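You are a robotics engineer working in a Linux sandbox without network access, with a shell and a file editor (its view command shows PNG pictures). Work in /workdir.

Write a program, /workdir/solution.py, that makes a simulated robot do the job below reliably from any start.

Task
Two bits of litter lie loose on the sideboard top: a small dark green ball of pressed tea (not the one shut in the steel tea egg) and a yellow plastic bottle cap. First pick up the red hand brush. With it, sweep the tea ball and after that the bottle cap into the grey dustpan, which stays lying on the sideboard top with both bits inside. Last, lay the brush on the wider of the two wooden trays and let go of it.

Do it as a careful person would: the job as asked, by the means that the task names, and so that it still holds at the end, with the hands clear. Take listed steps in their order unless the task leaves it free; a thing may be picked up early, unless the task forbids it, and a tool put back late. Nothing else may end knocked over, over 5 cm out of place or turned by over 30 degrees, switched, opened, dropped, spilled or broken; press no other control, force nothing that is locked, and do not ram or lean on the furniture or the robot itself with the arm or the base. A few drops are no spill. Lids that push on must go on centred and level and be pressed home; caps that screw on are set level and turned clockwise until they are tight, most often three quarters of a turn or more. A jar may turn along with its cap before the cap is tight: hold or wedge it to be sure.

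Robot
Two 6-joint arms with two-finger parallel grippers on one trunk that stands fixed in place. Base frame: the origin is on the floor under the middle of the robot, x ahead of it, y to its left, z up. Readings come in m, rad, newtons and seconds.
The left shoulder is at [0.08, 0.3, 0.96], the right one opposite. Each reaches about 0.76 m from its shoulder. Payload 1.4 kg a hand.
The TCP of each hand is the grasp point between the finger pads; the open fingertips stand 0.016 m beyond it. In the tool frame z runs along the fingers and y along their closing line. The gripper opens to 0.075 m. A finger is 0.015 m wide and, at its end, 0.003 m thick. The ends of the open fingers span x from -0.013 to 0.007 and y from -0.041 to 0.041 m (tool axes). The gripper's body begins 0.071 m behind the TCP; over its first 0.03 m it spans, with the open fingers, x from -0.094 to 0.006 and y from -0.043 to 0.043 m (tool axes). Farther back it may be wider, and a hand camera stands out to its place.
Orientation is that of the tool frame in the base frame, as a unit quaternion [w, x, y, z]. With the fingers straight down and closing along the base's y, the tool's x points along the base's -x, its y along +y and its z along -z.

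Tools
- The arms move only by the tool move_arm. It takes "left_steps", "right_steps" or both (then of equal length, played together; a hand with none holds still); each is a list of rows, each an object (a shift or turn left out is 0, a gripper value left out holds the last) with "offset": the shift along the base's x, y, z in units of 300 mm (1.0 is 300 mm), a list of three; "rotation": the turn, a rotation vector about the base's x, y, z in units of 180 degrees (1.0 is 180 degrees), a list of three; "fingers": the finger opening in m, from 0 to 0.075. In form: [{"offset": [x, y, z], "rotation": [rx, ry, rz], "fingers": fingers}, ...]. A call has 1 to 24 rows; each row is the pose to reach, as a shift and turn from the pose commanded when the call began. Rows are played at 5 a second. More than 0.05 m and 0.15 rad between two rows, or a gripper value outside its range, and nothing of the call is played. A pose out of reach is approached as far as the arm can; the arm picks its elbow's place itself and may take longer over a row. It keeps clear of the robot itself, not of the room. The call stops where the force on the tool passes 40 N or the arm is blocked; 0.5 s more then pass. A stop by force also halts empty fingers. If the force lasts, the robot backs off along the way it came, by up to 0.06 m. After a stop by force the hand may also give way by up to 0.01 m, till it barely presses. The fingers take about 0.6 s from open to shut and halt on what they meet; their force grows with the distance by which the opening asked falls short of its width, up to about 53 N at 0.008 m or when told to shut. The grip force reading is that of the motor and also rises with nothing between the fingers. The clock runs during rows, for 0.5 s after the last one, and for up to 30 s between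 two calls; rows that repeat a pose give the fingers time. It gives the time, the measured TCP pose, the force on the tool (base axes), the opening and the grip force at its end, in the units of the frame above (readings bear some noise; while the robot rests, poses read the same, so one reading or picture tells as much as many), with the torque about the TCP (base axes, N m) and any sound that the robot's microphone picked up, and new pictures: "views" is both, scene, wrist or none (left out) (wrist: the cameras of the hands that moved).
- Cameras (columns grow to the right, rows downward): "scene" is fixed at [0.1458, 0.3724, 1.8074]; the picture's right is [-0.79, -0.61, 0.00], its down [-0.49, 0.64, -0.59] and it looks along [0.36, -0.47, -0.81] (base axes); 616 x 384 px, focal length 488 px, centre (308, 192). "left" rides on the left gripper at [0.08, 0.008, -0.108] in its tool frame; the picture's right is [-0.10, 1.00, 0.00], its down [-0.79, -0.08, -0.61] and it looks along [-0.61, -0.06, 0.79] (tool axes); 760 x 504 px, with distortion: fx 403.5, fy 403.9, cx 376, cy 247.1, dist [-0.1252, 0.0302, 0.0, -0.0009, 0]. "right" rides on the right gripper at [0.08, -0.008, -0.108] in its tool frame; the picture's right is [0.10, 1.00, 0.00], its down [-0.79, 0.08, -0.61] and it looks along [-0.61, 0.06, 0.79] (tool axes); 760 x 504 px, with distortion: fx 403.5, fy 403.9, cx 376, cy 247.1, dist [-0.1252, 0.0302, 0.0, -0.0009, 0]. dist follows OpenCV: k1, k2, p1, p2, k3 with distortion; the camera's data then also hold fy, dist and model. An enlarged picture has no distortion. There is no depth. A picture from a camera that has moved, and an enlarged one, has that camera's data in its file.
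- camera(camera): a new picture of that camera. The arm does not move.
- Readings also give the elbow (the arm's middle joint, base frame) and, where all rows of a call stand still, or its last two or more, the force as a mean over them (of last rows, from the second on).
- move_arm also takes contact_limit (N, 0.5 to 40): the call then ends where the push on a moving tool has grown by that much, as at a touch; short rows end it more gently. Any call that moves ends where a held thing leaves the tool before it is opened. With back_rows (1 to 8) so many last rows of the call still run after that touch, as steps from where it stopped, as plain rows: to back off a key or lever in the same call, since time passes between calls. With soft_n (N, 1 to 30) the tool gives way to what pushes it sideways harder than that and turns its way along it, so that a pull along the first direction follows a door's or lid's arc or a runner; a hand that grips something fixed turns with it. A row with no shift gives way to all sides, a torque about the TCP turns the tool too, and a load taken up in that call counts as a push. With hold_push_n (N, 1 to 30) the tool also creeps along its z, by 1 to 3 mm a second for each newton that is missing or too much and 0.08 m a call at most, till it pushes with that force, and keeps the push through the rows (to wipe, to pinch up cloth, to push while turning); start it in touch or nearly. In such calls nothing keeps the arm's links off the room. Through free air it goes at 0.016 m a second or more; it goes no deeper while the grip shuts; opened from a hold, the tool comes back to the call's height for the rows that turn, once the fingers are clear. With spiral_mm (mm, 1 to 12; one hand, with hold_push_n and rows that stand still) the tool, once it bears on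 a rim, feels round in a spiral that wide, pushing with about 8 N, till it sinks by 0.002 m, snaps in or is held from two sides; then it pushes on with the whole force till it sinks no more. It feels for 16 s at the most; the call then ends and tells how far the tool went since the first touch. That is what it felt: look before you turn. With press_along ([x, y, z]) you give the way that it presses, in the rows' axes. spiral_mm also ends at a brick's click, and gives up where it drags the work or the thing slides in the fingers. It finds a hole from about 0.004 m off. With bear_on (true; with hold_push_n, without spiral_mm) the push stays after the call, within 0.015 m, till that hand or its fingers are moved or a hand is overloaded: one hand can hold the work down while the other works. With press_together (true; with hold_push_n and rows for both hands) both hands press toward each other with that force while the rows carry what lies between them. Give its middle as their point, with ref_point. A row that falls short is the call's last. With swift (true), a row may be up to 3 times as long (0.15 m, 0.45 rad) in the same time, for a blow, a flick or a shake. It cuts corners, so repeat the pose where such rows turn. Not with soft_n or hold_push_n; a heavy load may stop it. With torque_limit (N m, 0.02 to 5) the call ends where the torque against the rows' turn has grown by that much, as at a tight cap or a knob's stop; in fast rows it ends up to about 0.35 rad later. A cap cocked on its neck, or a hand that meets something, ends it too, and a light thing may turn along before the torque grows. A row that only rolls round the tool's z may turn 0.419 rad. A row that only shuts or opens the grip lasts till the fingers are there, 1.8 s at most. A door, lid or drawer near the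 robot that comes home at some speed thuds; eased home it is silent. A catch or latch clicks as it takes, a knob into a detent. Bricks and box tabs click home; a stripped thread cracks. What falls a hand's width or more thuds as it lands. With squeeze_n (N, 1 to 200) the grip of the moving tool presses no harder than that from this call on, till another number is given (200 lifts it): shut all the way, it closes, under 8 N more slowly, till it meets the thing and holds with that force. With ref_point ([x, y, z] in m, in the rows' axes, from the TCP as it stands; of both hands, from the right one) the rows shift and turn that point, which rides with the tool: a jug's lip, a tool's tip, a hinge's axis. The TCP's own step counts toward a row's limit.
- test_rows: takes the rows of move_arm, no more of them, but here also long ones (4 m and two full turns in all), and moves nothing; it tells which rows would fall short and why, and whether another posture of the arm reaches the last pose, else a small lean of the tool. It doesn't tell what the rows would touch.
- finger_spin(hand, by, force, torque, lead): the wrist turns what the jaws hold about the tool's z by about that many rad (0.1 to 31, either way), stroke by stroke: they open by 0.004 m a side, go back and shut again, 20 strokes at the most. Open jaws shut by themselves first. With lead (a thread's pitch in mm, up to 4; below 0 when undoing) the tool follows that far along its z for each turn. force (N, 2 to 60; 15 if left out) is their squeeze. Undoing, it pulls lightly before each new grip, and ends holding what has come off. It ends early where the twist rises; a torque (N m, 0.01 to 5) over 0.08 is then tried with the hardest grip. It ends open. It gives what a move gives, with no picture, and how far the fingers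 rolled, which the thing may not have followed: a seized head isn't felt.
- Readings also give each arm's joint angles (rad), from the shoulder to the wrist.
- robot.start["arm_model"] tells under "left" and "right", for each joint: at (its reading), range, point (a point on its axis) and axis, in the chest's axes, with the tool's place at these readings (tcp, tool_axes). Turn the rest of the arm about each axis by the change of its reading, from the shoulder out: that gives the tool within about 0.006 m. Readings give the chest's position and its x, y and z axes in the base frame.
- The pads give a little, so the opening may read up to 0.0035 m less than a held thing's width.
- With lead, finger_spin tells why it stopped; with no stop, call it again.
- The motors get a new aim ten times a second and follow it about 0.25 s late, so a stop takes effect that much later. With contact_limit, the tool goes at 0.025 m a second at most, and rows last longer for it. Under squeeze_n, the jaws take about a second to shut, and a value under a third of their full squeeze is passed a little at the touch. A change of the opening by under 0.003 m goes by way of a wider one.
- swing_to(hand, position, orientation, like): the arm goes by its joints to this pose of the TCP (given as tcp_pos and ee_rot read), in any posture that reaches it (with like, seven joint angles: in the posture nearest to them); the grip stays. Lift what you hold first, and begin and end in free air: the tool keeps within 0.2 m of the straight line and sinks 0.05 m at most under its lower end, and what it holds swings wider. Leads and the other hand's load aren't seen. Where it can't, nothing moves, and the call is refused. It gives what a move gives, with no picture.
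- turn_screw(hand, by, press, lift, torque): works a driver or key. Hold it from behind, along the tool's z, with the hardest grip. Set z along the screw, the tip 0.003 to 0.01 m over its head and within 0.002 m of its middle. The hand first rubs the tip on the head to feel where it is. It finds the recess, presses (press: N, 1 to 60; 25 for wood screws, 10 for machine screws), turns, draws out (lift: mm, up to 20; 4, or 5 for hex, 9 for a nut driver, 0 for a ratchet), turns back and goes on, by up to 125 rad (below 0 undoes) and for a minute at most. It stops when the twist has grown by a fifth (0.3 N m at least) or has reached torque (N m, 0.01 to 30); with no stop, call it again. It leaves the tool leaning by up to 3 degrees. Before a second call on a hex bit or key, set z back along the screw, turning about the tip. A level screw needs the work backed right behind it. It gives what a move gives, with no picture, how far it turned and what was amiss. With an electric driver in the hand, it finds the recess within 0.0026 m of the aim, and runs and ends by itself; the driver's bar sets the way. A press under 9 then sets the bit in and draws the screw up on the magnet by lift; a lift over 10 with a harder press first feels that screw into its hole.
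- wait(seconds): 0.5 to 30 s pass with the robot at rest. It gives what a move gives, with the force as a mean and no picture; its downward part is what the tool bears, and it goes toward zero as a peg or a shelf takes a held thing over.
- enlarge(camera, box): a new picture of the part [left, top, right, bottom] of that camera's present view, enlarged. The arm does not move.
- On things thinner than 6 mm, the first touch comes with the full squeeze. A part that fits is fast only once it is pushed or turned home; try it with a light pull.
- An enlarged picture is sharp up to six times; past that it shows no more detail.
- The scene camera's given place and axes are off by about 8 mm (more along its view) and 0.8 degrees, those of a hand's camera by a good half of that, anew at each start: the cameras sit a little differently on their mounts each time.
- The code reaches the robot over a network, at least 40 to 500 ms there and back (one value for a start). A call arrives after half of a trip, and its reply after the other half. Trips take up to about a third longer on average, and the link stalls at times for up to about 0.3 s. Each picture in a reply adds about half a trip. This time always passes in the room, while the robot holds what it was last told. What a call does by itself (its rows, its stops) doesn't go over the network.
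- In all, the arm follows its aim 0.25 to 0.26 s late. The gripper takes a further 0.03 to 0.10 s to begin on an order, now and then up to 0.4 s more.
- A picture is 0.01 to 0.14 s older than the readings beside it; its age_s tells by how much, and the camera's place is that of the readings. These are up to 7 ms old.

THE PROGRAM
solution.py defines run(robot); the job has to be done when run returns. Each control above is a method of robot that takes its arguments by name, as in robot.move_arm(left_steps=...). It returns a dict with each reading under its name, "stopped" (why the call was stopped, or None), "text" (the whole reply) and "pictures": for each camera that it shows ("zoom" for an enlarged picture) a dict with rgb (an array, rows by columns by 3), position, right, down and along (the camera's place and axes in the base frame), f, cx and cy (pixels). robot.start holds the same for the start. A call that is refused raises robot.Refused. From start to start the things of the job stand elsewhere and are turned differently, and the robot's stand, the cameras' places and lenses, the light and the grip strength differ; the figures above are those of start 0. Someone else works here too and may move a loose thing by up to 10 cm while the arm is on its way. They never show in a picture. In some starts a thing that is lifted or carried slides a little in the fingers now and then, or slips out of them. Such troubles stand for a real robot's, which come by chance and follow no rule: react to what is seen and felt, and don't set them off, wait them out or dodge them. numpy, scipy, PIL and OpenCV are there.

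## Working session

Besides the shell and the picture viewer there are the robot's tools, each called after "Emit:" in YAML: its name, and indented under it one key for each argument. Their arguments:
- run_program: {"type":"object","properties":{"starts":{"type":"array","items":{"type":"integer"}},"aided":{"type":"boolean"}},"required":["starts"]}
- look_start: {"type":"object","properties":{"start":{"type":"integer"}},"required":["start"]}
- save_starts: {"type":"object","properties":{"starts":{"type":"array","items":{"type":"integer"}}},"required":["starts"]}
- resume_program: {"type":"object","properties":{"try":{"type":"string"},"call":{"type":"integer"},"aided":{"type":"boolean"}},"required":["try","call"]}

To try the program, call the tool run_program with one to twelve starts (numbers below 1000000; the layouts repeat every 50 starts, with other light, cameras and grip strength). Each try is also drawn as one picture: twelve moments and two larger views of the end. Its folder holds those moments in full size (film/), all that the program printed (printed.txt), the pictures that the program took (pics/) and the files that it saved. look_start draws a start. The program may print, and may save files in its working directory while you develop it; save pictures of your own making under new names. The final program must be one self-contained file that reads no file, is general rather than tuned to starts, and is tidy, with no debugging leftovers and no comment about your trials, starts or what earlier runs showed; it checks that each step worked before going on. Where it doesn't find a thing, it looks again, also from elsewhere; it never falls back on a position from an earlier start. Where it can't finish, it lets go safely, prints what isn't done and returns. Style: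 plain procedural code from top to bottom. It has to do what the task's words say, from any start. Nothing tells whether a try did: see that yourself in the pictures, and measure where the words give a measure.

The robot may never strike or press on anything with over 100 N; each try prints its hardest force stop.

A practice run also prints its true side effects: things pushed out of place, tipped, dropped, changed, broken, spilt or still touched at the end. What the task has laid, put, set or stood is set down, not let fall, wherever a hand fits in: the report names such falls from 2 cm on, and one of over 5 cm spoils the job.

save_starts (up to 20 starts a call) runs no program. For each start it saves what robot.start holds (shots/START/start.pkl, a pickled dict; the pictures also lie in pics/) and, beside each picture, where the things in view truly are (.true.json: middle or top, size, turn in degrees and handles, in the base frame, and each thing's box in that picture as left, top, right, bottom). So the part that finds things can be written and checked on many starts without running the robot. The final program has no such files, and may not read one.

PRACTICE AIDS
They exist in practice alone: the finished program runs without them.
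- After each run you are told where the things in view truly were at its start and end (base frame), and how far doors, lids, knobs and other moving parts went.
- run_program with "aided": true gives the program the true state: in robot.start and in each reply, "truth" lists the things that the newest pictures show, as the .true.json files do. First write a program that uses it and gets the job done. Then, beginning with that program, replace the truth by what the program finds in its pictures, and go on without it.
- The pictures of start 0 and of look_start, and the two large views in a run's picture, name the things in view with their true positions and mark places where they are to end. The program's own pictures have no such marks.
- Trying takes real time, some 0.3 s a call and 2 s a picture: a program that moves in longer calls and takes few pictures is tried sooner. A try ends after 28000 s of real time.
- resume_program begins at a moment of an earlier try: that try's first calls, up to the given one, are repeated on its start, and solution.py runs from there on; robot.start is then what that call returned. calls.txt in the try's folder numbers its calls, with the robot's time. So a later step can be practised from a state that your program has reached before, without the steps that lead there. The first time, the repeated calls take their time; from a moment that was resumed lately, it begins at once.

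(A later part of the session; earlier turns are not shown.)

Emit:
resume_program:
  try: "032_start7"
  call: 193
  aided: true

```text
start 7: the program ran to its end; ended at 252 s after 11 calls; force stops 1, the hardest at 40 N; side effects: hand brush is still touched; picture: runs/033_start7/film.png
truly, at the start (base frame, m): hand brush middle [0.473, 0.187, 0.889], turned 67.0 degrees; pressed tea nugget middle [0.694, 0.0, 0.859], turned 20.0 degrees; dustpan middle [0.568, -0.294, 0.882], turned 77.0 degrees; lid middle [0.57, -0.02, 0.856], turned -90.0 degrees; wide wooden tray middle [0.746, 0.247, 0.859], turned -170.0 degrees; middle left sideboard drawer middle [0.587, -0.289, 0.715], slid to 0.0 (shut 0.0, open 0.32); far left sideboard drawer middle [0.587, 0.194, 0.715], slid to 0.0 (shut 0.0, open 0.32)
truly, at the end (base frame, m): hand brush middle [0.727, 0.278, 0.936], turned -2.0 degrees; pressed tea nugget middle [0.569, -0.245, 0.863], turned 51.0 degrees; dustpan middle [0.566, -0.295, 0.882], turned 77.0 degrees; lid middle [0.538, -0.237, 0.86], turned -67.0 degrees; wide wooden tray middle [0.746, 0.247, 0.859], turned -170.0 degrees; far left sideboard drawer middle [0.587, 0.194, 0.715], slid to 0.0 (shut 0.0, open 0.32); middle left sideboard drawer middle [0.587, -0.289, 0.715], slid to 0.0 (shut 0.0, open 0.32); torn wrapper scrap middle [0.859, -0.045, 0.86], its own corners [[0.862, -0.057, 0.858], [0.843, -0.049, 0.858], [0.855, -0.042, 0.861], [0.872, -0.032, 0.858]], 100% lying open; narrow wooden tray middle [0.852, -0.107, 0.859], turned -105.0 degrees; empty tea wrapper middle [0.879, -0.081, 0.862], its own corners [[0.849, -0.069, 0.858], [0.856, -0.12, 0.862], [0.925, -0.102, 0.87], [0.909, -0.038,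 0.861]], 100% lying open; open vacuum jug middle [1.07, 0.377, 0.999], turned 167.0 degrees
truly, parts that move: middle left sideboard drawer slides from 0 (shut) to 320 (open) mm: 0 at the start, 0 to 0 on the way, 0 at the end; far left sideboard drawer slides from 0 (shut) to 320 (open) mm: 0 at the start, 0 to 0 on the way, 0 at the end
time: 245.1
left_tcp_pos: [0.6555, 0.2388, 0.978]
left_ee_rot: [0.362, 0.007, 0.932, -0.019]
left_wrist_force: [-14.5, 1.8, -7.2]
left_torque: [0.03, 0.01, 0.07]
left_width: 0.0218
left_grasp_force: 50.1
left_joint angles: [0.105, 0.878, 0.0, 0.709, 0.817, 1.602, 0.079]
left_elbow: [0.282, 0.2771, 1.129]
right_tcp_pos: [0.4992, -0.3235, 0.9854]
right_ee_rot: [0.21, 0.098, 0.972, -0.028]
right_wrist_force: [-3.0, -0.5, -1.1]
right_torque: [0.02, -0.03, -0.01]
right_width: 0.0347
right_grasp_force: 0.1
right_joint angles: [-0.038, 0.433, 0.0, 1.288, 1.002, 1.649, 0.145]
right_elbow: [0.1909, -0.305, 1.2]
left joints allow a turn about the tool's z of: [2.094, -1.92]
chest position: [0.0003, 0.0, 0.96]
chest axes: [[1.0, 0.0, -0.0001], [0.0, 1.0, 0.0], [0.0001, 0.0, 1.0]]
[-0.105  0.875  0.713  0.812  0.031 -0.078] [0.105 0.878 0.    0.709 0.817 1.602 0.079] [[0.718 0.242 0.935]] [0.708, 0.24, 0.906] 4 [0.857, 0.956] []
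[-0.104  0.887  0.707  0.831  0.03  -0.08 ] [0.105 0.887 0.    0.709 0.829 1.602 0.079] [[0.714 0.243 0.927]] [0.716, 0.239, 0.926] 2 [0.883, 0.97] []
[-0.103  1.019  0.308  1.06   0.029 -0.079] [0.103 1.002 0.    0.346 1.038 1.597 0.077] [[0.722 0.242 0.969]] [0.702, 0.24, 0.937] 3 [0.89, 0.983] []
[-0.124  0.968  0.496  0.958  0.062 -0.097] [0.124 0.974 0.    0.483 0.965 1.632 0.096] [[0.719 0.236 0.942]] [0.695, 0.237, 0.898] 0 [0.858, 0.937] []
[-0.034  0.964  0.491  0.995  0.    -0.037] [0.035 0.96  0.    0.499 0.988 1.571 0.037] [[0.713 0.282 0.94 ]] [0.709, 0.279, 0.942] 5 [0.891, 0.994] []
[-0.032  0.907  0.781  0.814 -0.003 -0.035] [0.033 0.908 0.    0.782 0.813 1.571 0.035] [[0.704 0.283 0.886]] [0.727, 0.278, 0.933] 8 [0.876, 0.99] []
```

```bash
cd /workdir; wc -l src/*.py; cat src/a_head.py src/b_geom.py
```

```text
   73 src/a_head.py
  247 src/b_geom.py
  188 src/c_vision.py
  113 src/d_motion.py
  108 src/e_survey.py
  201 src/f_plan.py
  122 src/g_brush.py
  120 src/h_pan.py
   77 src/i_run.py
 1249 total
"""Sweep the tea ball, then the bottle cap, into the dustpan; lay the brush on the wide tray.

The left hand works the brush while the right hand steadies the dustpan by its back wall.
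The arms' readings are off, so arms and cameras are first calibrated against each other on
the leaf pattern of the sideboard top. Poses are 4 x 4 matrices in the base frame; a "place"
is (x, y, yaw) on the sideboard top. Lengths are in metres, angles in radians.
"""
import cv2
import numpy as np
from scipy.optimize import least_squares
from scipy.spatial.transform import Rotation

TOP = 0.85                      # height of the sideboard top

# The arms.
SIDE = {"left": 1, "right": -1}
UPPER_ARM, FOREARM, WRIST, ELBOW_BEND = 0.264, 0.2522, 0.074, 0.2405
WRIST_TO_TCP = np.array([0.044, 0, 0.1665])
JOINT_LOW = np.array([-2.5, -1.5, 0.56, -1.49, -1.49, -2.02])
JOINT_HIGH = np.array([2.5, 2.0, 3.0, 1.49, 1.49, 2.02])
STIFFNESS = np.array([100, 100, 100, 13, 13, 13])               # N m / rad
FRICTION_LAG = np.array([0.004, 0.011, 0.011, 0.012, 0.006, 0.003])
SAG = np.array([0, 0.0006, 0.0003, 0.004, 0.003, 0])            # rad / N m, unseen by the motors
HAND_WEIGHT = 15.0

# Expected size of the errors: the scene camera's mount, then for each arm its joint offsets,
# the mount of its foot and the mount of its camera.
ARM_ERRORS = np.repeat([0.012, 0.05, 0.003, 0.003, 0.002, 0.005], 3)
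ERRORS = np.r_[np.repeat([0.006, 0.01], 3), ARM_ERRORS, ARM_ERRORS]
ARM_PART = {"left": slice(6, 24), "right": slice(24, 42)}

# Where to look: circles (centre, radius) to enlarge, and hand poses (x, y, height, yaw, tilt, lean).
SCENE_CIRCLES = [((0.6, 0.22), 0.29), ((0.58, -0.3), 0.26), ((0.55, -0.02), 0.19)]
LOOKOUTS = {"right": [(0.44, -0.42, 0.15, 0.0, 0.3, 0.0), (0.42, -0.2, 0.15, 0.3, 0.0, 0.0),
                      (0.48, -0.1, 0.15, 1.3, 0.0, 0.0), (0.5, -0.05, 0.18, 0.5, 0.3, -0.3),
                      (0.42, -0.08, 0.14, 0.4, 0.45, 0.3), (0.45, -0.05, 0.15, -0.6, 0.0, 0.0)],
            "left": [(0.4, 0.25, 0.15, 0.0, 0.0, 0.0), (0.42, 0.0, 0.15, 0.3, 0.1, 0.0),
                     (0.38, 0.02, 0.14, -0.1, 0.55, 0.0), (0.42, -0.08, 0.15, -0.3, 0.4, -0.3),
                     (0.45, 0.05, 0.15, -0.4, 0.2, 0.35), (0.5, 0.12, 0.15, -1.57, 0.3, 0.0),
                     (0.45, 0.28, 0.15, -1.4, 0.5, 0.0)]}
SECOND_LOOKOUTS = [(0.42, 0.1, -0.5), (0.4, -0.03, 0.1), (0.38, 0.3, 0.2), (0.45, 0.18, -1.3)]

# The brush, from the point of the top under its middle, with x toward its head. Its red parts
# are given by cross-sections (x, half width, bottom, top).
BRUSH_PARTS = [[(-0.0165, 0.0165, 0.045, 0.062), (0.107, 0.0166, 0.045, 0.062), (0.1375, 0.013, 0.047, 0.0603)],
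               [(-0.1425, 0.0084, 0.0648, 0.0733), (-0.1325, 0.0101, 0.0605, 0.076), (-0.07, 0.0105, 0.0542, 0.0733),
                (0.005, 0.011, 0.051, 0.064)]]
HANDLE_HEIGHT = 0.063
BRUSH_WEIGHT = 2.2
BRISTLES = np.linspace([-0.006, 0, 0], [0.134, 0, 0], 9)
SWEEP_GRIP = (-0.075, 0.0, 0.65)                # x on the handle, yaw and tilt of the hand

# The dustpan, from the middle of its lip's edge, with x out of its mouth.
PAN_LIP, PAN_DEPTH, PAN_HANDLE, PAN_HALF, PAN_HEIGHT = 0.047, 0.218, 0.343, 0.1235, 0.048
PAN_FLOOR = ([-0.01, 0.045, 0.09], [0, 0.006, 0.004])          # depths into it, and heights there
PAN_YAWS = (0.7, 1.8)           # the ways its mouth may face for the left hand to sweep into it

TRAYS = {"wide tray": (0.15, 0.094), "narrow tray": (0.15, 0.07)}       # half length, half width
TRAY_RIM, TRAY_FLOOR = 0.018, 0.008
BIT_RADIUS = {"tea ball": 0.013, "bottle cap": 0.016}

# What each thing covers of the top, as rounded boxes (x from, x to, y from, y to, radius).
FOOTPRINTS = {"tea ball": [(0, 0, 0, 0, BIT_RADIUS["tea ball"])], "bottle cap": [(0, 0, 0, 0, BIT_RADIUS["bottle cap"])],
              "wide tray": [(-0.056, 0.056, 0, 0, 0.095)], "narrow tray": [(-0.08, 0.08, 0, 0, 0.072)],
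              "dustpan": [(-PAN_DEPTH, 0, -PAN_HALF, PAN_HALF, 0), (-PAN_HANDLE, -PAN_DEPTH, 0, 0, 0.013)],
              "walls": [(-PAN_DEPTH, 0, y, y, 0) for y in (PAN_HALF, -PAN_HALF)]}

CARRY = 0.045                   # height of the bristles while the brush is carried
PUSH_GAP = 0.022                # from the brush's axis to the middle of the bit that it pushes
RUN_UP = 0.025                  # the brush comes down this far before it meets a bit
INSIDE = 0.075                  # bits are swept at least this far past the lip's edge
SKEW = {"tea ball": 0.45, "bottle cap": 0.2}    # how far from square a stroke may cross the lip
FLICK = 0.1                     # the cap's rim catches on the lip unless it gathers speed over this distance


class Trouble(Exception):
    """A step cannot be done."""


class Interrupted(Exception):
    """A move was stopped on its way."""


# ---------------------------------------------------------------- poses and arm geometry

def pose(shift=(0, 0, 0), turn=(0, 0, 0)):
    matrix = np.eye(4)
    matrix[:3, :3] = cv2.Rodrigues(np.array(turn, float))[0]
    matrix[:3, 3] = shift
    return matrix


def turn_of(matrix):
    return Rotation.from_matrix(matrix[:3, :3]).as_rotvec()


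def on_top(place, height=0.0):
    """The pose of a place, or the poses of an array of places."""
    x, y, yaw = np.moveaxis(np.asarray(place, float), -1, 0)
    matrix = np.zeros(x.shape + (4, 4)) + np.eye(4)
    matrix[..., 0, 0] = matrix[..., 1, 1] = np.cos(yaw)
    matrix[..., 1, 0], matrix[..., 0, 1] = np.sin(yaw), -np.sin(yaw)
    matrix[..., 0, 3], matrix[..., 1, 3], matrix[..., 2, 3] = x, y, TOP + height
    return matrix


def place_of(matrix):
    return np.stack([matrix[..., 0, 3], matrix[..., 1, 3], np.arctan2(matrix[..., 1, 0], matrix[..., 0, 0])], -1)


def apply(matrix, points):
    return np.atleast_2d(points) @ np.swapaxes(matrix[..., :3, :3], -1, -2) + matrix[..., None, :3, 3]


def seen_from(place, points):
    """Points (x, y) of the top in the axes of a place, or of each of an array of places."""
    place = np.asarray(place)[..., None, :]
    dx, dy = np.moveaxis(np.atleast_2d(points)[..., :2] - place[..., :2], -1, 0)
    cos, sin = np.cos(place[..., 2]), np.sin(place[..., 2])
    return cos * dx + sin * dy, cos * dy - sin * dx


def wrap(angle):
    return (angle + np.pi) % (2 * np.pi) - np.pi


def combinations(*values):
    return np.stack(np.meshgrid(*values, indexing="ij"), -1).reshape(-1, len(values))


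def arm_frames(hand, joints):
    """The frames of the six joints and, last, of the TCP."""
    links = [([0.06, 0.3 * SIDE[hand], 0.96], [0, 0, joints[0]]),
             ([0.02, 0, 0], [0, joints[1], 0]),
             ([0, 0, UPPER_ARM], [0, joints[2] - ELBOW_BEND, 0]),
             ([0, 0, FOREARM], [0, joints[3] + ELBOW_BEND, 0]),
             ([0, 0, WRIST], [-joints[4], 0, 0]),
             ([0, 0, 0], [0, 0, joints[5]]),
             (WRIST_TO_TCP, [0, 0, 0])]
    frames = [np.eye(4)]
    for shift, turn in links:
        frames.append(frames[-1] @ pose(shift, turn))
    return np.array(frames[1:])


def arm_joints(hand, tool):
    """The joint angles for a tool pose, or for an array of poses; out of reach the elbow is overstretched."""
    wrist = tool[..., :3, 3] - tool[..., :3, :3] @ WRIST_TO_TCP - [0.06, 0.3 * SIDE[hand], 0.96]
    yaw = np.arctan2(wrist[..., 1], wrist[..., 0])
    cos, sin = np.cos(yaw)[..., None], np.sin(yaw)[..., None]
    outward = cos * tool[..., 0, :3] + sin * tool[..., 1, :3]
    sideways = cos * tool[..., 1, :3] - sin * tool[..., 0, :3]
    pitch = np.arctan2(outward[..., 2], tool[..., 2, 2]) % (2 * np.pi)
    ahead = np.hypot(wrist[..., 0], wrist[..., 1]) - 0.02 - WRIST * np.sin(pitch)
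    above = wrist[..., 2] - WRIST * np.cos(pitch)
    stretch = (ahead ** 2 + above ** 2 - UPPER_ARM ** 2 - FOREARM ** 2) / (2 * UPPER_ARM * FOREARM)
    bend = np.arccos(np.clip(stretch, -1, 1)) - np.maximum(stretch - 1, 0)
    shoulder = np.arctan2(ahead, above) - np.arctan2(FOREARM * np.sin(bend), UPPER_ARM + FOREARM * np.cos(bend))
    elbow = bend + ELBOW_BEND
    return np.stack([yaw, shoulder, elbow, pitch - shoulder - elbow, np.arcsin(np.clip(sideways[..., 2], -1, 1)),
                     np.arctan2(sideways[..., 0], sideways[..., 1])], -1)


def torques(frames, point, force):
    """The joint torques made by a force (base axes) at a point given in the tool frame."""
    axes = np.array([frame[:3, axis] for frame, axis in zip(frames, (2, 1, 1, 1, 0, 2))])
    axes[4] *= -1
    return np.sum(np.cross(apply(frames[-1], point) - frames[:6, :3, 3], force) * axes, 1)


def sag(hand, joints):
    return SAG * torques(arm_frames(hand, joints), [-0.04, 0, -0.115], [0, 0, -HAND_WEIGHT])


def read_pose(reply, hand):
    turn = Rotation.from_quat(np.roll(reply[hand + "_ee_rot"], -1)).as_rotvec()
    return pose(reply[hand + "_tcp_pos"], turn)


def true_tool(errors, hand, sagged_joints):
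    arm = errors[ARM_PART[hand]]
    foot = np.array([0.06, 0.3 * SIDE[hand], 0.9])
    return pose(foot + arm[6:9], arm[9:12]) @ pose(-foot) @ arm_frames(hand, sagged_joints + arm[:6])[-1]


def joints_for(errors, hand, tool):
    """The joint readings at which the tool truly has this pose, sag aside."""
    arm = errors[ARM_PART[hand]]
    foot = np.array([0.06, 0.3 * SIDE[hand], 0.9])
    return arm_joints(hand, pose(foot, -arm[9:12]) @ pose(-foot - arm[6:9]) @ tool) - arm[:6]


def joint_room(errors, hand, tool):
    """How far the joints stay from their ends at a pose; below zero it is out of reach."""
    joints = joints_for(errors, hand, tool)
    return np.minimum(joints - JOINT_LOW, JOINT_HIGH - joints).min(-1)


def within_limits(joints):
    """The nearest joint angles inside the limits; a straight arm is drawn back along itself."""
    too_straight = max(0, JOINT_LOW[2] - joints[2])
    return np.clip(joints + too_straight * np.array([0, -0.5, 1, -0.5, 0, 0]), JOINT_LOW, JOINT_HIGH)


def hand_pose(point, yaw=0.0, tilt=0.0, lean=0.0):
    """Fingers down at a point, then tilted to point ahead, leant sideways and turned by yaw."""
    return pose(point, [0, 0, yaw]) @ pose(turn=[lean, 0, 0]) @ pose(turn=[0, np.pi - tilt, 0])


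# ---------------------------------------------------------------- cameras and calibration

def make_view(reply, name, picture):
    """A picture with its lens and its camera's pose as read (of a hand camera: in the tool frame)."""
    camera = pose(picture["position"])
    axes = np.column_stack([picture["right"], picture["down"], picture["along"]])
    camera[:3, :3] = Rotation.from_matrix(axes).as_matrix()
    view = {"name": name, "rgb": picture["rgb"], "mount": camera,
            "dist": np.array(picture.get("dist", np.zeros(5)), float),
            "lens": np.array([[picture["f"], 0, picture["cx"] - 0.5],
                              [0, picture.get("fy", picture["f"]), picture["cy"] - 0.5], [0, 0, 1]])}
    if name in SIDE:
        joints = arm_joints(name, read_pose(reply, name))
        view["mount"] = np.linalg.inv(arm_frames(name, joints)[-1]) @ camera
        view["joints"] = joints + sag(name, joints)
    return view


def true_camera(errors, view):
    if view["name"] == "scene":
        return view["mount"] @ pose(errors[:3], errors[3:6])
    arm = errors[ARM_PART[view["name"]]]
    return true_tool(errors, view["name"], view["joints"]) @ view["mount"] @ pose(arm[12:15], arm[15:18])


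def project(view, camera, points):
    """The pixels of points; those far outside the field of view get a negative one."""
    local = (points - camera[:3, 3]) @ camera[:3, :3]
    flat = local[..., :2] / np.maximum(local[..., 2:], 1e-3)
    radius2 = np.sum(flat * flat, -1, keepdims=True)
    k1, k2, p1, p2, k3 = view["dist"]
    skew = np.array([p2, p1])
    flat = flat * (1 + radius2 * (k1 + radius2 * (k2 + radius2 * k3)) + 2 * (flat @ skew)[..., None]) + radius2 * skew
    return np.where(radius2 < 2.5, flat * np.diag(view["lens"])[:2] + view["lens"][:2, 2], -100)


def sample(view, image, points, outside=0.0):
    """An image's values at a two-dimensional array of points."""
    pixels = project(view, view["camera"], points).astype(np.float32)
    return cv2.remap(image, pixels, None, cv2.INTER_LINEAR, borderValue=(outside,) * 3)


def top_grid(step, height=0.0, x=(0.3, 0.85), y=(-0.62, 0.46)):
    xs, ys = np.arange(*x, step), np.arange(*y, step)
    return combinations(xs, ys, [TOP + height]).reshape(len(xs), len(ys), 3)


def leaf_pattern(view, grid):
    """The top seen from above, as red over blue, in which the painted leaves stand out."""
    rgb = cv2.GaussianBlur(sample(view, view["rgb"].astype(np.float32), grid, np.nan), (0, 0), 1.0) + 6
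    return np.log(rgb[..., 0] / rgb[..., 2])


def match_leaves(view, grid, mosaic, reach, half):
    """Points of the scene camera's mosaic and the pixels where a hand's picture shows the same."""
    pattern = leaf_pattern(view, grid)
    step, edge = grid[1, 0, 0] - grid[0, 0, 0], reach + half
    found, expected = [], []
    for i in range(edge, grid.shape[0] - edge, 12):
        for j in range(edge, grid.shape[1] - edge, 12):
            patch = pattern[i - half:i + half + 1, j - half:j + half + 1]
            if not patch.std() > 0.15:
                continue
            fit = cv2.matchTemplate(mosaic[i - edge:i + edge + 1, j - edge:j + edge + 1], patch, cv2.TM_CCOEFF_NORMED)
            _, best, _, (b, a) = cv2.minMaxLoc(fit)
            if best < 0.85 or min(a, b) < 3 or max(a, b) > 2 * reach - 3:
                continue
            around = fit[a - 3:a + 4, b - 3:b + 4]
            if max(around[::6].max(), around[:, ::6].max()) > best - 0.05:
                continue
            before, after = around[[2, 3], [3, 2]], around[[4, 3], [3, 4]]
            peak = np.array([a, b]) - reach + 0.5 * (before - after) / (before + after - 2 * best - 1e-9)
            found.append(grid[i, j] + np.r_[peak * step, 0])
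            expected.append(grid[i, j])
    return np.reshape(found, (-1, 3)), project(view, view["camera"], np.reshape(expected, (-1, 3)))


def register(view, grid, mosaic):
    """The matches between a hand's picture and the mosaic that agree on one camera pose, or None."""
    view = dict(view)
    for reach, half in ((50, 20), (12, 14), (5, 12)):
        points, pixels = match_leaves(view, grid, mosaic, reach, half)
        if len(points) < 8:
            return None

        def misfit(change):
            camera = view["camera"] @ pose(change[:3], change[3:])
            return np.r_[(project(view, camera, points) - pixels).ravel(), change[:3] / 0.02, change[3:] / 0.1]

        fit = least_squares(misfit, np.zeros(6), loss="soft_l1", f_scale=2)
        fit = least_squares(misfit, fit.x, loss="cauchy", f_scale=1.5)
        view["camera"] = view["camera"] @ pose(fit.x[:3], fit.x[3:])
    good = np.flatnonzero(np.linalg.norm(fit.fun[:-6].reshape(-1, 2), axis=1) < 2)
    if len(good) < max(20, 0.7 * len(points)):
        return None
    good = good[np.linspace(0, len(good) - 1, 20).astype(int)]
    return points[good], pixels[good]


def fit_errors(errors, scene, matches):
    """The errors of arms and cameras under which all matched pictures agree on the top."""
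    def misfit(scaled):
        eye = true_camera(scaled * ERRORS, scene)
        parts = [scaled]
        for view, points, pixels in matches:
            rays = apply(eye @ np.linalg.inv(scene["mount"]), points) - eye[:3, 3]
            on_plane = eye[:3, 3] + rays * (TOP - eye[2, 3]) / rays[:, 2:]
            parts.append((project(view, true_camera(scaled * ERRORS, view), on_plane) - pixels).ravel() / 5)
        return np.concatenate(parts)

    return least_squares(misfit, errors / ERRORS, loss="soft_l1", f_scale=3, max_nfev=12).x * ERRORS
```

```bash
cd /workdir; cat src/c_vision.py src/d_motion.py
```

```text
# ---------------------------------------------------------------- finding things in views

def ramp(values, zero, one):
    return np.clip((values - zero) / (one - zero), 0, 1)


def teal_of(views):
    """The colour that the top's paint has in one camera's views."""
    grid = top_grid(0.01, 0, (0.4, 0.72), (-0.1, 0.3))
    rgb = np.concatenate([sample(view, view["rgb"], grid).reshape(-1, 3) for view in views]).astype(np.float32)
    red, green, blue = rgb.T
    return np.median(rgb[(green > red) & (blue > 0.65 * green) & (green > 15)], axis=0)


def add_colours(view, teal):
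    """Give a view one image for each thing, telling how like that thing each pixel is."""
    rgb = cv2.GaussianBlur(view["rgb"].astype(np.float32), (0, 0), 1.0)
    red, green, blue = np.moveaxis(np.log(rgb / teal + 0.05), -1, 0)
    redness, yellowness = red - green, green - blue
    view["brush"] = ramp(redness, 0.3, 0.6) * ramp(0.45 * redness - yellowness, 0.05, 0.25) * ramp(red, 0.1, 0.6)
    view["dustpan"] = ramp(np.minimum(red, blue), 0.2, 1.0)
    view["tray"] = ramp(red, 0.3, 1.0) * ramp(yellowness, 0.6, 0.9) * ramp(redness, 0.45, 0.6)
    lit, shaded = ramp(green, 0.6, 0.9) * ramp(yellowness, 0.45, 0.75), ramp(yellowness + green - 2 * redness, 0.4, 0.8)
    view["bottle cap"] = np.maximum(lit, shaded * ramp(green, -0.3, 0)) * ramp(abs(redness - 0.4), 0.2, 0.14)
    view["tea ball"] = (ramp(abs(yellowness - redness - 0.38), 0.28, 0.12) * ramp(abs(redness - 0.12), 0.2, 0.1)
                        * ramp(abs(green - 0.3), 0.7, 0.3))
    view["wood"] = ramp(yellowness, 0.3, 0.7)


def find_bit(views, name, centre, reach, front_edge):
    """The place, within reach of a centre, of the spot of a bit's colour and size that the views show best."""
    grid = top_grid(0.002, 0.009, (front_edge - 0.04, front_edge + 0.44), (-0.6, 0.35))
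    distance = 0.002 * np.hypot(*np.mgrid[-16:17, -16:17])
    core, ring = distance < 0.65 * BIT_RADIUS[name], abs(distance - 1.9 * BIT_RADIUS[name]) < 0.002
    kernel = (core / core.sum() - ring / ring.sum()).astype(np.float32)
    scores = np.array([cv2.filter2D(sample(view, view[name], grid), -1, kernel) for view in views])
    scores *= (np.linalg.norm(grid[..., :2] - centre[:2], axis=-1) < reach) & (abs(grid[..., 0] - front_edge - 0.2) < 0.195)
    scores = np.maximum(scores, 0) ** 4
    total = scores.sum(0)
    DBG['s']=scores.max((1,2))**.25
    if total.max() < 0.55 ** 4:
        return None
    best = grid.reshape(-1, 3)[total.argmax()]
    steepness = [(view["camera"][2, 3] - TOP) / np.linalg.norm(view["camera"][:3, 3] - best) for view in views]
    weights = np.tensordot(np.power(steepness, 4), scores, 1) * (np.linalg.norm(grid - best, axis=-1) < 0.03)
    return np.r_[np.tensordot(weights, grid[..., :2], 2) / weights.sum(), 0]


def edges_along(corners, spacing=0.02):
    """Points along a line that has a thing on its left, and the ways out of the thing there."""
    points, ways = [], []
    for start, end in zip(np.array(corners[:-1]), np.array(corners[1:])):
        length = np.linalg.norm((end - start)[:2])
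        count = int(length / spacing) + 1
        points += [start + (end - start) * (k + 0.5) / count for k in range(count)]
        ways += [np.cross(end - start, [0, 0, 1]) / length] * count
    return np.stack([points, ways], 1)


def tray_outline(name, count=32):
    angles = np.linspace(0, 2 * np.pi, count + 1)
    circle = np.c_[np.cos(angles), np.sin(angles)]
    return np.c_[np.sign(circle) * abs(circle) ** 0.7 * TRAYS[name], np.full(count + 1, TRAY_RIM)]


def edges_of(name):
    if name in TRAYS:
        return edges_along(tray_outline(name), 0.1)
    if name == "brush":
        half = [(-0.142, 0.012, 0.067), (-0.025, 0.012, 0.059), (-0.015, 0.019, 0.053), (0.138, 0.018, 0.053)]
        return edges_along(half[:1] + [(x, -y, z) for x, y, z in half] + half[::-1])
    half = [(-PAN_HANDLE, 0.013, 0.054), (-PAN_DEPTH, 0.013, 0.048), (-PAN_DEPTH, PAN_HALF, PAN_HEIGHT),
            (-0.165, PAN_HALF, PAN_HEIGHT), (-PAN_LIP, PAN_HALF, 0.018)]
    return np.concatenate([edges_along([(x, -y, z) for x, y, z in half], 0.03), edges_along(half[::-1], 0.03),
                           edges_along([(-PAN_LIP, -0.11, 0.007), (-PAN_LIP, 0.11, 0.007)], 0.016)])


def edge_contrast(views, name, places, gap):
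    """For each place and view, how much more the inside of a thing's outline is like it than the outside."""
    edges = edges_of(name)
    pairs = np.concatenate([edges[:, 0] - gap * edges[:, 1], edges[:, 0] + gap * edges[:, 1]])
    points = apply(on_top(places), pairs)
    colour = "tray" if name in TRAYS else name
    signs = np.repeat([1, -1], len(edges)) / len(edges)
    return np.array([sample(view, view[colour], points) @ signs for view in views]).T


def find_outline(views, name, centre, nearest, farthest):
    """The place, so far from a centre, where the outline of the brush, the dustpan or a tray fits best."""
    edges, step = edges_of(name), 0.005
    grid = top_grid(step, edges[:, 0, 2].mean(), (0.15, 1.1), (-0.75, 0.65))
    colour = "tray" if name in TRAYS else name
    above = np.sqrt(np.sum([sample(view, view[colour], grid) ** 2 for view in views], axis=0))
    distance = np.linalg.norm(grid[..., :2] - centre[:2], axis=-1)
    allowed, guesses = (nearest <= distance) & (distance <= farthest), []
    for yaw in np.arange(-np.pi, np.pi, 0.1):
        kernel = np.zeros((161, 161), np.float32)
        for sign in (1, -1):
            cells = apply(on_top([0, 0, yaw]), edges[:, 0] - sign * 0.012 * edges[:, 1]) / step + 80.5
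            np.add.at(kernel, tuple(cells[:, :2].astype(int).T), sign)
        scores = cv2.filter2D(cv2.blur(above, (3, 3)), -1, kernel, borderType=cv2.BORDER_CONSTANT)
        guesses.append(np.r_[grid[allowed][np.argmax(scores[allowed]), :2], yaw])
    places = np.array(guesses)
    for gap, kept in ((0.016, 64), (0.012, 16), (0.008, 8), (0.005, 2), (0.003, 1), (0.002, 1)):
        steps = combinations(*[np.linspace(-gap, gap, 5)] * 3) * [1, 1, 5]
        places = (places[:kept, None] + steps).reshape(-1, 3)
        scores = edge_contrast(views, name, places, max(gap, 0.003))
        places = places[np.argsort(-np.sum(scores * abs(scores), 1))]
    DBG['s']=edge_contrast(views, name, places[:1], 0.006)[0]
    return places[0] if edge_contrast(views, name, places[:1], 0.006).max() > 0.25 else None


def brush_corners():
    """The corners of each red part, with its long edges bevelled."""
    return [np.array([(x, side * y, z) for x, half, low, high in part for side in (1, -1)
                      for y, z in ((half - 0.004, low), (half, low + 0.004), (half, high - 0.004), (half - 0.004, high))])
            for part in BRUSH_PARTS]


def outside(pixels, corners):
    """How far pixels lie outside the convex hull of some corners."""
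    hull = corners[cv2.convexHull(corners.astype(np.float32), returnPoints=False)[:, 0]]
    sides = np.roll(hull, -1, 0) - hull
    normals = sides[:, ::-1] * [1, -1] / (np.linalg.norm(sides, axis=1, keepdims=True) + 1e-9)
    return np.max(pixels @ normals.T - np.sum(hull * normals, 1), axis=1)


def red_outline(view, brush):
    """Pixels on the outline of the red near a guess of the brush, but not in the bays that gloss makes."""
    box = combinations(np.linspace(-0.16, 0.16, 17), [-0.035, 0.035], [0.015, 0.105])
    corners = project(view, view["camera"], apply(brush, box))
    near = np.zeros(view["brush"].shape, np.uint8)
    if np.any(corners != -100):
        cv2.fillConvexPoly(near, cv2.convexHull(corners[corners[:, 0] != -100].astype(np.int32)), 1)
    red = cv2.morphologyEx(near * (view["brush"] > 0.5), cv2.MORPH_OPEN, np.ones((3, 3)))
    lines = [line[:, 0] for line in cv2.findContours(red, cv2.RETR_EXTERNAL, cv2.CHAIN_APPROX_NONE)[0] if cv2.contourArea(line) > 150]
    if not lines:
        return []
    pixels = np.concatenate(lines)
    pixels = pixels[(outside(pixels, pixels) > -6) & np.all((pixels > 0) & (pixels + 1 < red.shape[::-1]), axis=1)]
    return pixels[::len(pixels) // 150 + 1]


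def fit_brush(views, brush, doubt, pivot=(0, 0, HANDLE_HEIGHT), pitches=(0,)):
    """Fit a guess of the brush's pose to its red outline, beginning at each of some pitches; doubt is the likely
    shift and turn about a point of the handle. Returns the pose and how many pixels agree with it."""
    head, handle = brush_corners()
    outlines = [(view, pixels) for view in views if len(pixels := red_outline(view, brush))]

    def moved(change):
        return brush @ pose(pivot + change[:3] * doubt[:3], change[3:6] * doubt[3:]) @ pose(np.negative(pivot))

    def misfit(change):
        guess, misses = moved(change), [4 * change]
        for (view, pixels), shift in zip(outlines, change[6:].reshape(-1, 2)):
            distances = np.linalg.norm(apply(brush, [[0.1, 0, 0.06], [-0.13, 0, 0.06]]) - view["camera"][:3, 3], axis=1)
            off_head, off_handle = (outside(pixels + 0.002 * view["lens"][0, 0] * shift,
                                            project(view, view["camera"], apply(guess, part))) for part in (head, handle))
            blur = 1 + 0.0006 * view["lens"][0, 0] / np.interp(off_head - off_handle, [-5, 5], distances)
            miss = np.minimum(off_head, off_handle) / blur
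            misses.append(np.where(miss > 0, 1.5, -1) * np.sqrt(np.log1p(miss ** 2)))
        return np.concatenate(misses)

    count = 6 + 2 * len(outlines)
    fits = [least_squares(misfit, np.eye(count)[4] * pitch / doubt[4], max_nfev=20) for pitch in pitches]
    fit = min(fits, key=lambda fit: fit.cost)
    return moved(fit.x), np.sum(abs(fit.fun[count:]) < 0.8)


def find_brush(views, centre, reach):
    """The pose of the brush as it stands on its bristles."""
    place = find_outline(views, "brush", centre, 0, reach)
    if place is None:
        return None
    views = [views[best] for best in np.argsort(-edge_contrast(views, "brush", place[None], 0.006)[0])[:3]]
    doubt = np.array([0.02, 0.02, 0.001, 0.005, 0.005, 0.1])
    brush, agreeing = max((fit_brush(views, on_top(place + [0, 0, flip]), doubt) for flip in (0, np.pi)), key=lambda fit: fit[1])
    return brush if agreeing > 60 else None


def find_front_edge(views):
    """The x at which the top's wooden front rim begins."""
    grid = top_grid(0.002, 0, (0.2, 0.6), (-0.3, 0.3))
    wood = np.sum([np.median(sample(view, view["wood"], grid), axis=1) for view in views], axis=0)
    return grid[np.argmax(np.correlate(wood, [-1] * 5 + [1] * 10 + [-1] * 5)) + 5, 0, 0]
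DBG={}


# ---------------------------------------------------------------- moving

def joints_now(job, hand):
    return arm_joints(hand, read_pose(job["reply"], hand))


def tool_now(job, hand):
    joints = joints_now(job, hand)
    return true_tool(job["errors"], hand, joints + sag(hand, joints))


def joints_wanted(job, hand, tool):
    joints = joints_for(job["errors"], hand, tool)
    return within_limits(joints - sag(hand, joints))


def take_stock(job, hand):
    """Make the commanded pose a known one, by commanding the pose that the arm has."""
    joints = within_limits(joints_now(job, hand))
    tool = arm_frames(hand, joints)[-1]
    quaternion = np.roll(Rotation.from_matrix(tool[:3, :3]).as_quat(), 1)
    try:
        job["reply"] = job["robot"].swing_to(hand=hand, position=tool[:3, 3].tolist(), orientation=quaternion.tolist())
    except job["robot"].Refused as refusal:
        print("Going on from the readings:", refusal)
    job["command"][hand], job["aim"][hand] = joints, tool_now(job, hand)


def play(job, hand, commands, fingers=None, **options):
    """Command a series of joint angles."""
    fine = [job["command"][hand]]
    for command in map(within_limits, commands):
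        change = np.linalg.inv(arm_frames(hand, fine[-1])[-1]) @ arm_frames(hand, command)[-1]
        count = int(max(np.linalg.norm(change[:3, 3]) / 0.04, np.linalg.norm(turn_of(change)) / 0.12) / (3.7 if "swift" in options else 1))
        fine += list(np.linspace(fine[-1], command, count + 2)[1:])
    for first in range(1, len(fine), 24):
        start = arm_frames(hand, job["command"][hand])[-1]
        rows = []
        for command in fine[first:first + 24]:
            tool = arm_frames(hand, command)[-1]
            rows.append({"offset": ((tool[:3, 3] - start[:3, 3]) / 0.3).tolist(),
                         "rotation": (turn_of(tool @ np.linalg.inv(start)) / np.pi).tolist()})
        if fingers is not None:
            rows[0]["fingers"] = fingers
        reply = job["robot"].move_arm(**{hand + "_steps": rows}, **options)
        job["reply"], job["command"][hand] = reply, command
        if reply["stopped"] or "out of reach" in reply["text"]:
            take_stock(job, hand)
            raise Interrupted(reply["stopped"] or "a pose was out of reach")


def follow(job, hand, tools, fingers=None, trim=0.0, **options):
    """Take the tool through true poses, leading the soft joints by their friction and their loads."""
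    before, lag, commands = joints_wanted(job, hand, job["aim"][hand]), job["lag"][hand], []
    for tool in tools:
        joints = joints_wanted(job, hand, tool)
        lag = np.clip(lag + 4 * (joints - before), -FRICTION_LAG, FRICTION_LAG)
        load = sum(torques(arm_frames(hand, joints), point, force) for point, force in job["efforts"][hand])
        commands.append(joints + lag + load / STIFFNESS + trim)
        before = joints
    job["aim"][hand], job["lag"][hand] = tools[-1], lag
    play(job, hand, commands, fingers, **options)


def between(start, end, step, pivot=(0, 0, 0)):
    """Poses from start to end, turning by yaw, lean and tilt while a point of the tool frame goes straight."""
    ends = []
    for tool in (start, end):
        yaw, lean, pitch = Rotation.from_matrix(tool[:3, :3]).as_euler("ZXY")
        ends.append(np.r_[apply(tool, pivot)[0], yaw, wrap(np.pi - pitch), lean])
    way = ends[1] - ends[0]
    count = int(max(np.linalg.norm(way[:3]), 0.3 * np.linalg.norm(way[3:])) / step)
    return [hand_pose(values[:3], *values[3:]) @ pose(np.negative(pivot)) for values in np.linspace(*ends, count + 2)[1:]]


def glide(job, hand, tool, step=0.03, fingers=None):
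    follow(job, hand, between(job["aim"][hand], tool, step), fingers)


def hop(job, hand, tool, fingers=None):
    """Go to a pose, first rising to its height."""
    above = raised(job["aim"][hand], max(0, tool[2, 3] - job["aim"][hand][2, 3]))
    follow(job, hand, between(job["aim"][hand], above, 0.02) + between(above, tool, 0.03), fingers)


def rest(job, hand, rows=2, fingers=None, **options):
    play(job, hand, [job["command"][hand]] * rows, fingers, **options)


def settle(job, hand):
    """Nudge the joints until their readings show the free tool at its aim."""
    wanted = joints_wanted(job, hand, job["aim"][hand])
    for _ in range(3):
        joints = joints_now(job, hand)
        miss = np.linalg.inv(arm_frames(hand, wanted)[-1]) @ arm_frames(hand, joints)[-1]
        if np.linalg.norm(miss[:3, 3]) < 0.003 and np.linalg.norm(turn_of(miss)) < 0.015:
            return
        play(job, hand, [job["command"][hand] + wanted - joints] * 2)


def raised(tool, height):
    return pose([0, 0, height]) @ tool


def creep(job, hand, tools):
    """Go through poses one by one, making up at each for what the joints missed at the last."""
    trim = np.zeros(6)
    for tool in tools:
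        trim = 0.85 * trim + 0.7 * (joints_wanted(job, hand, job["aim"][hand]) - joints_now(job, hand))
        DBG['trim']=trim
        follow(job, hand, [tool], trim=np.clip(trim, -3 / STIFFNESS, 3 / STIFFNESS))
```

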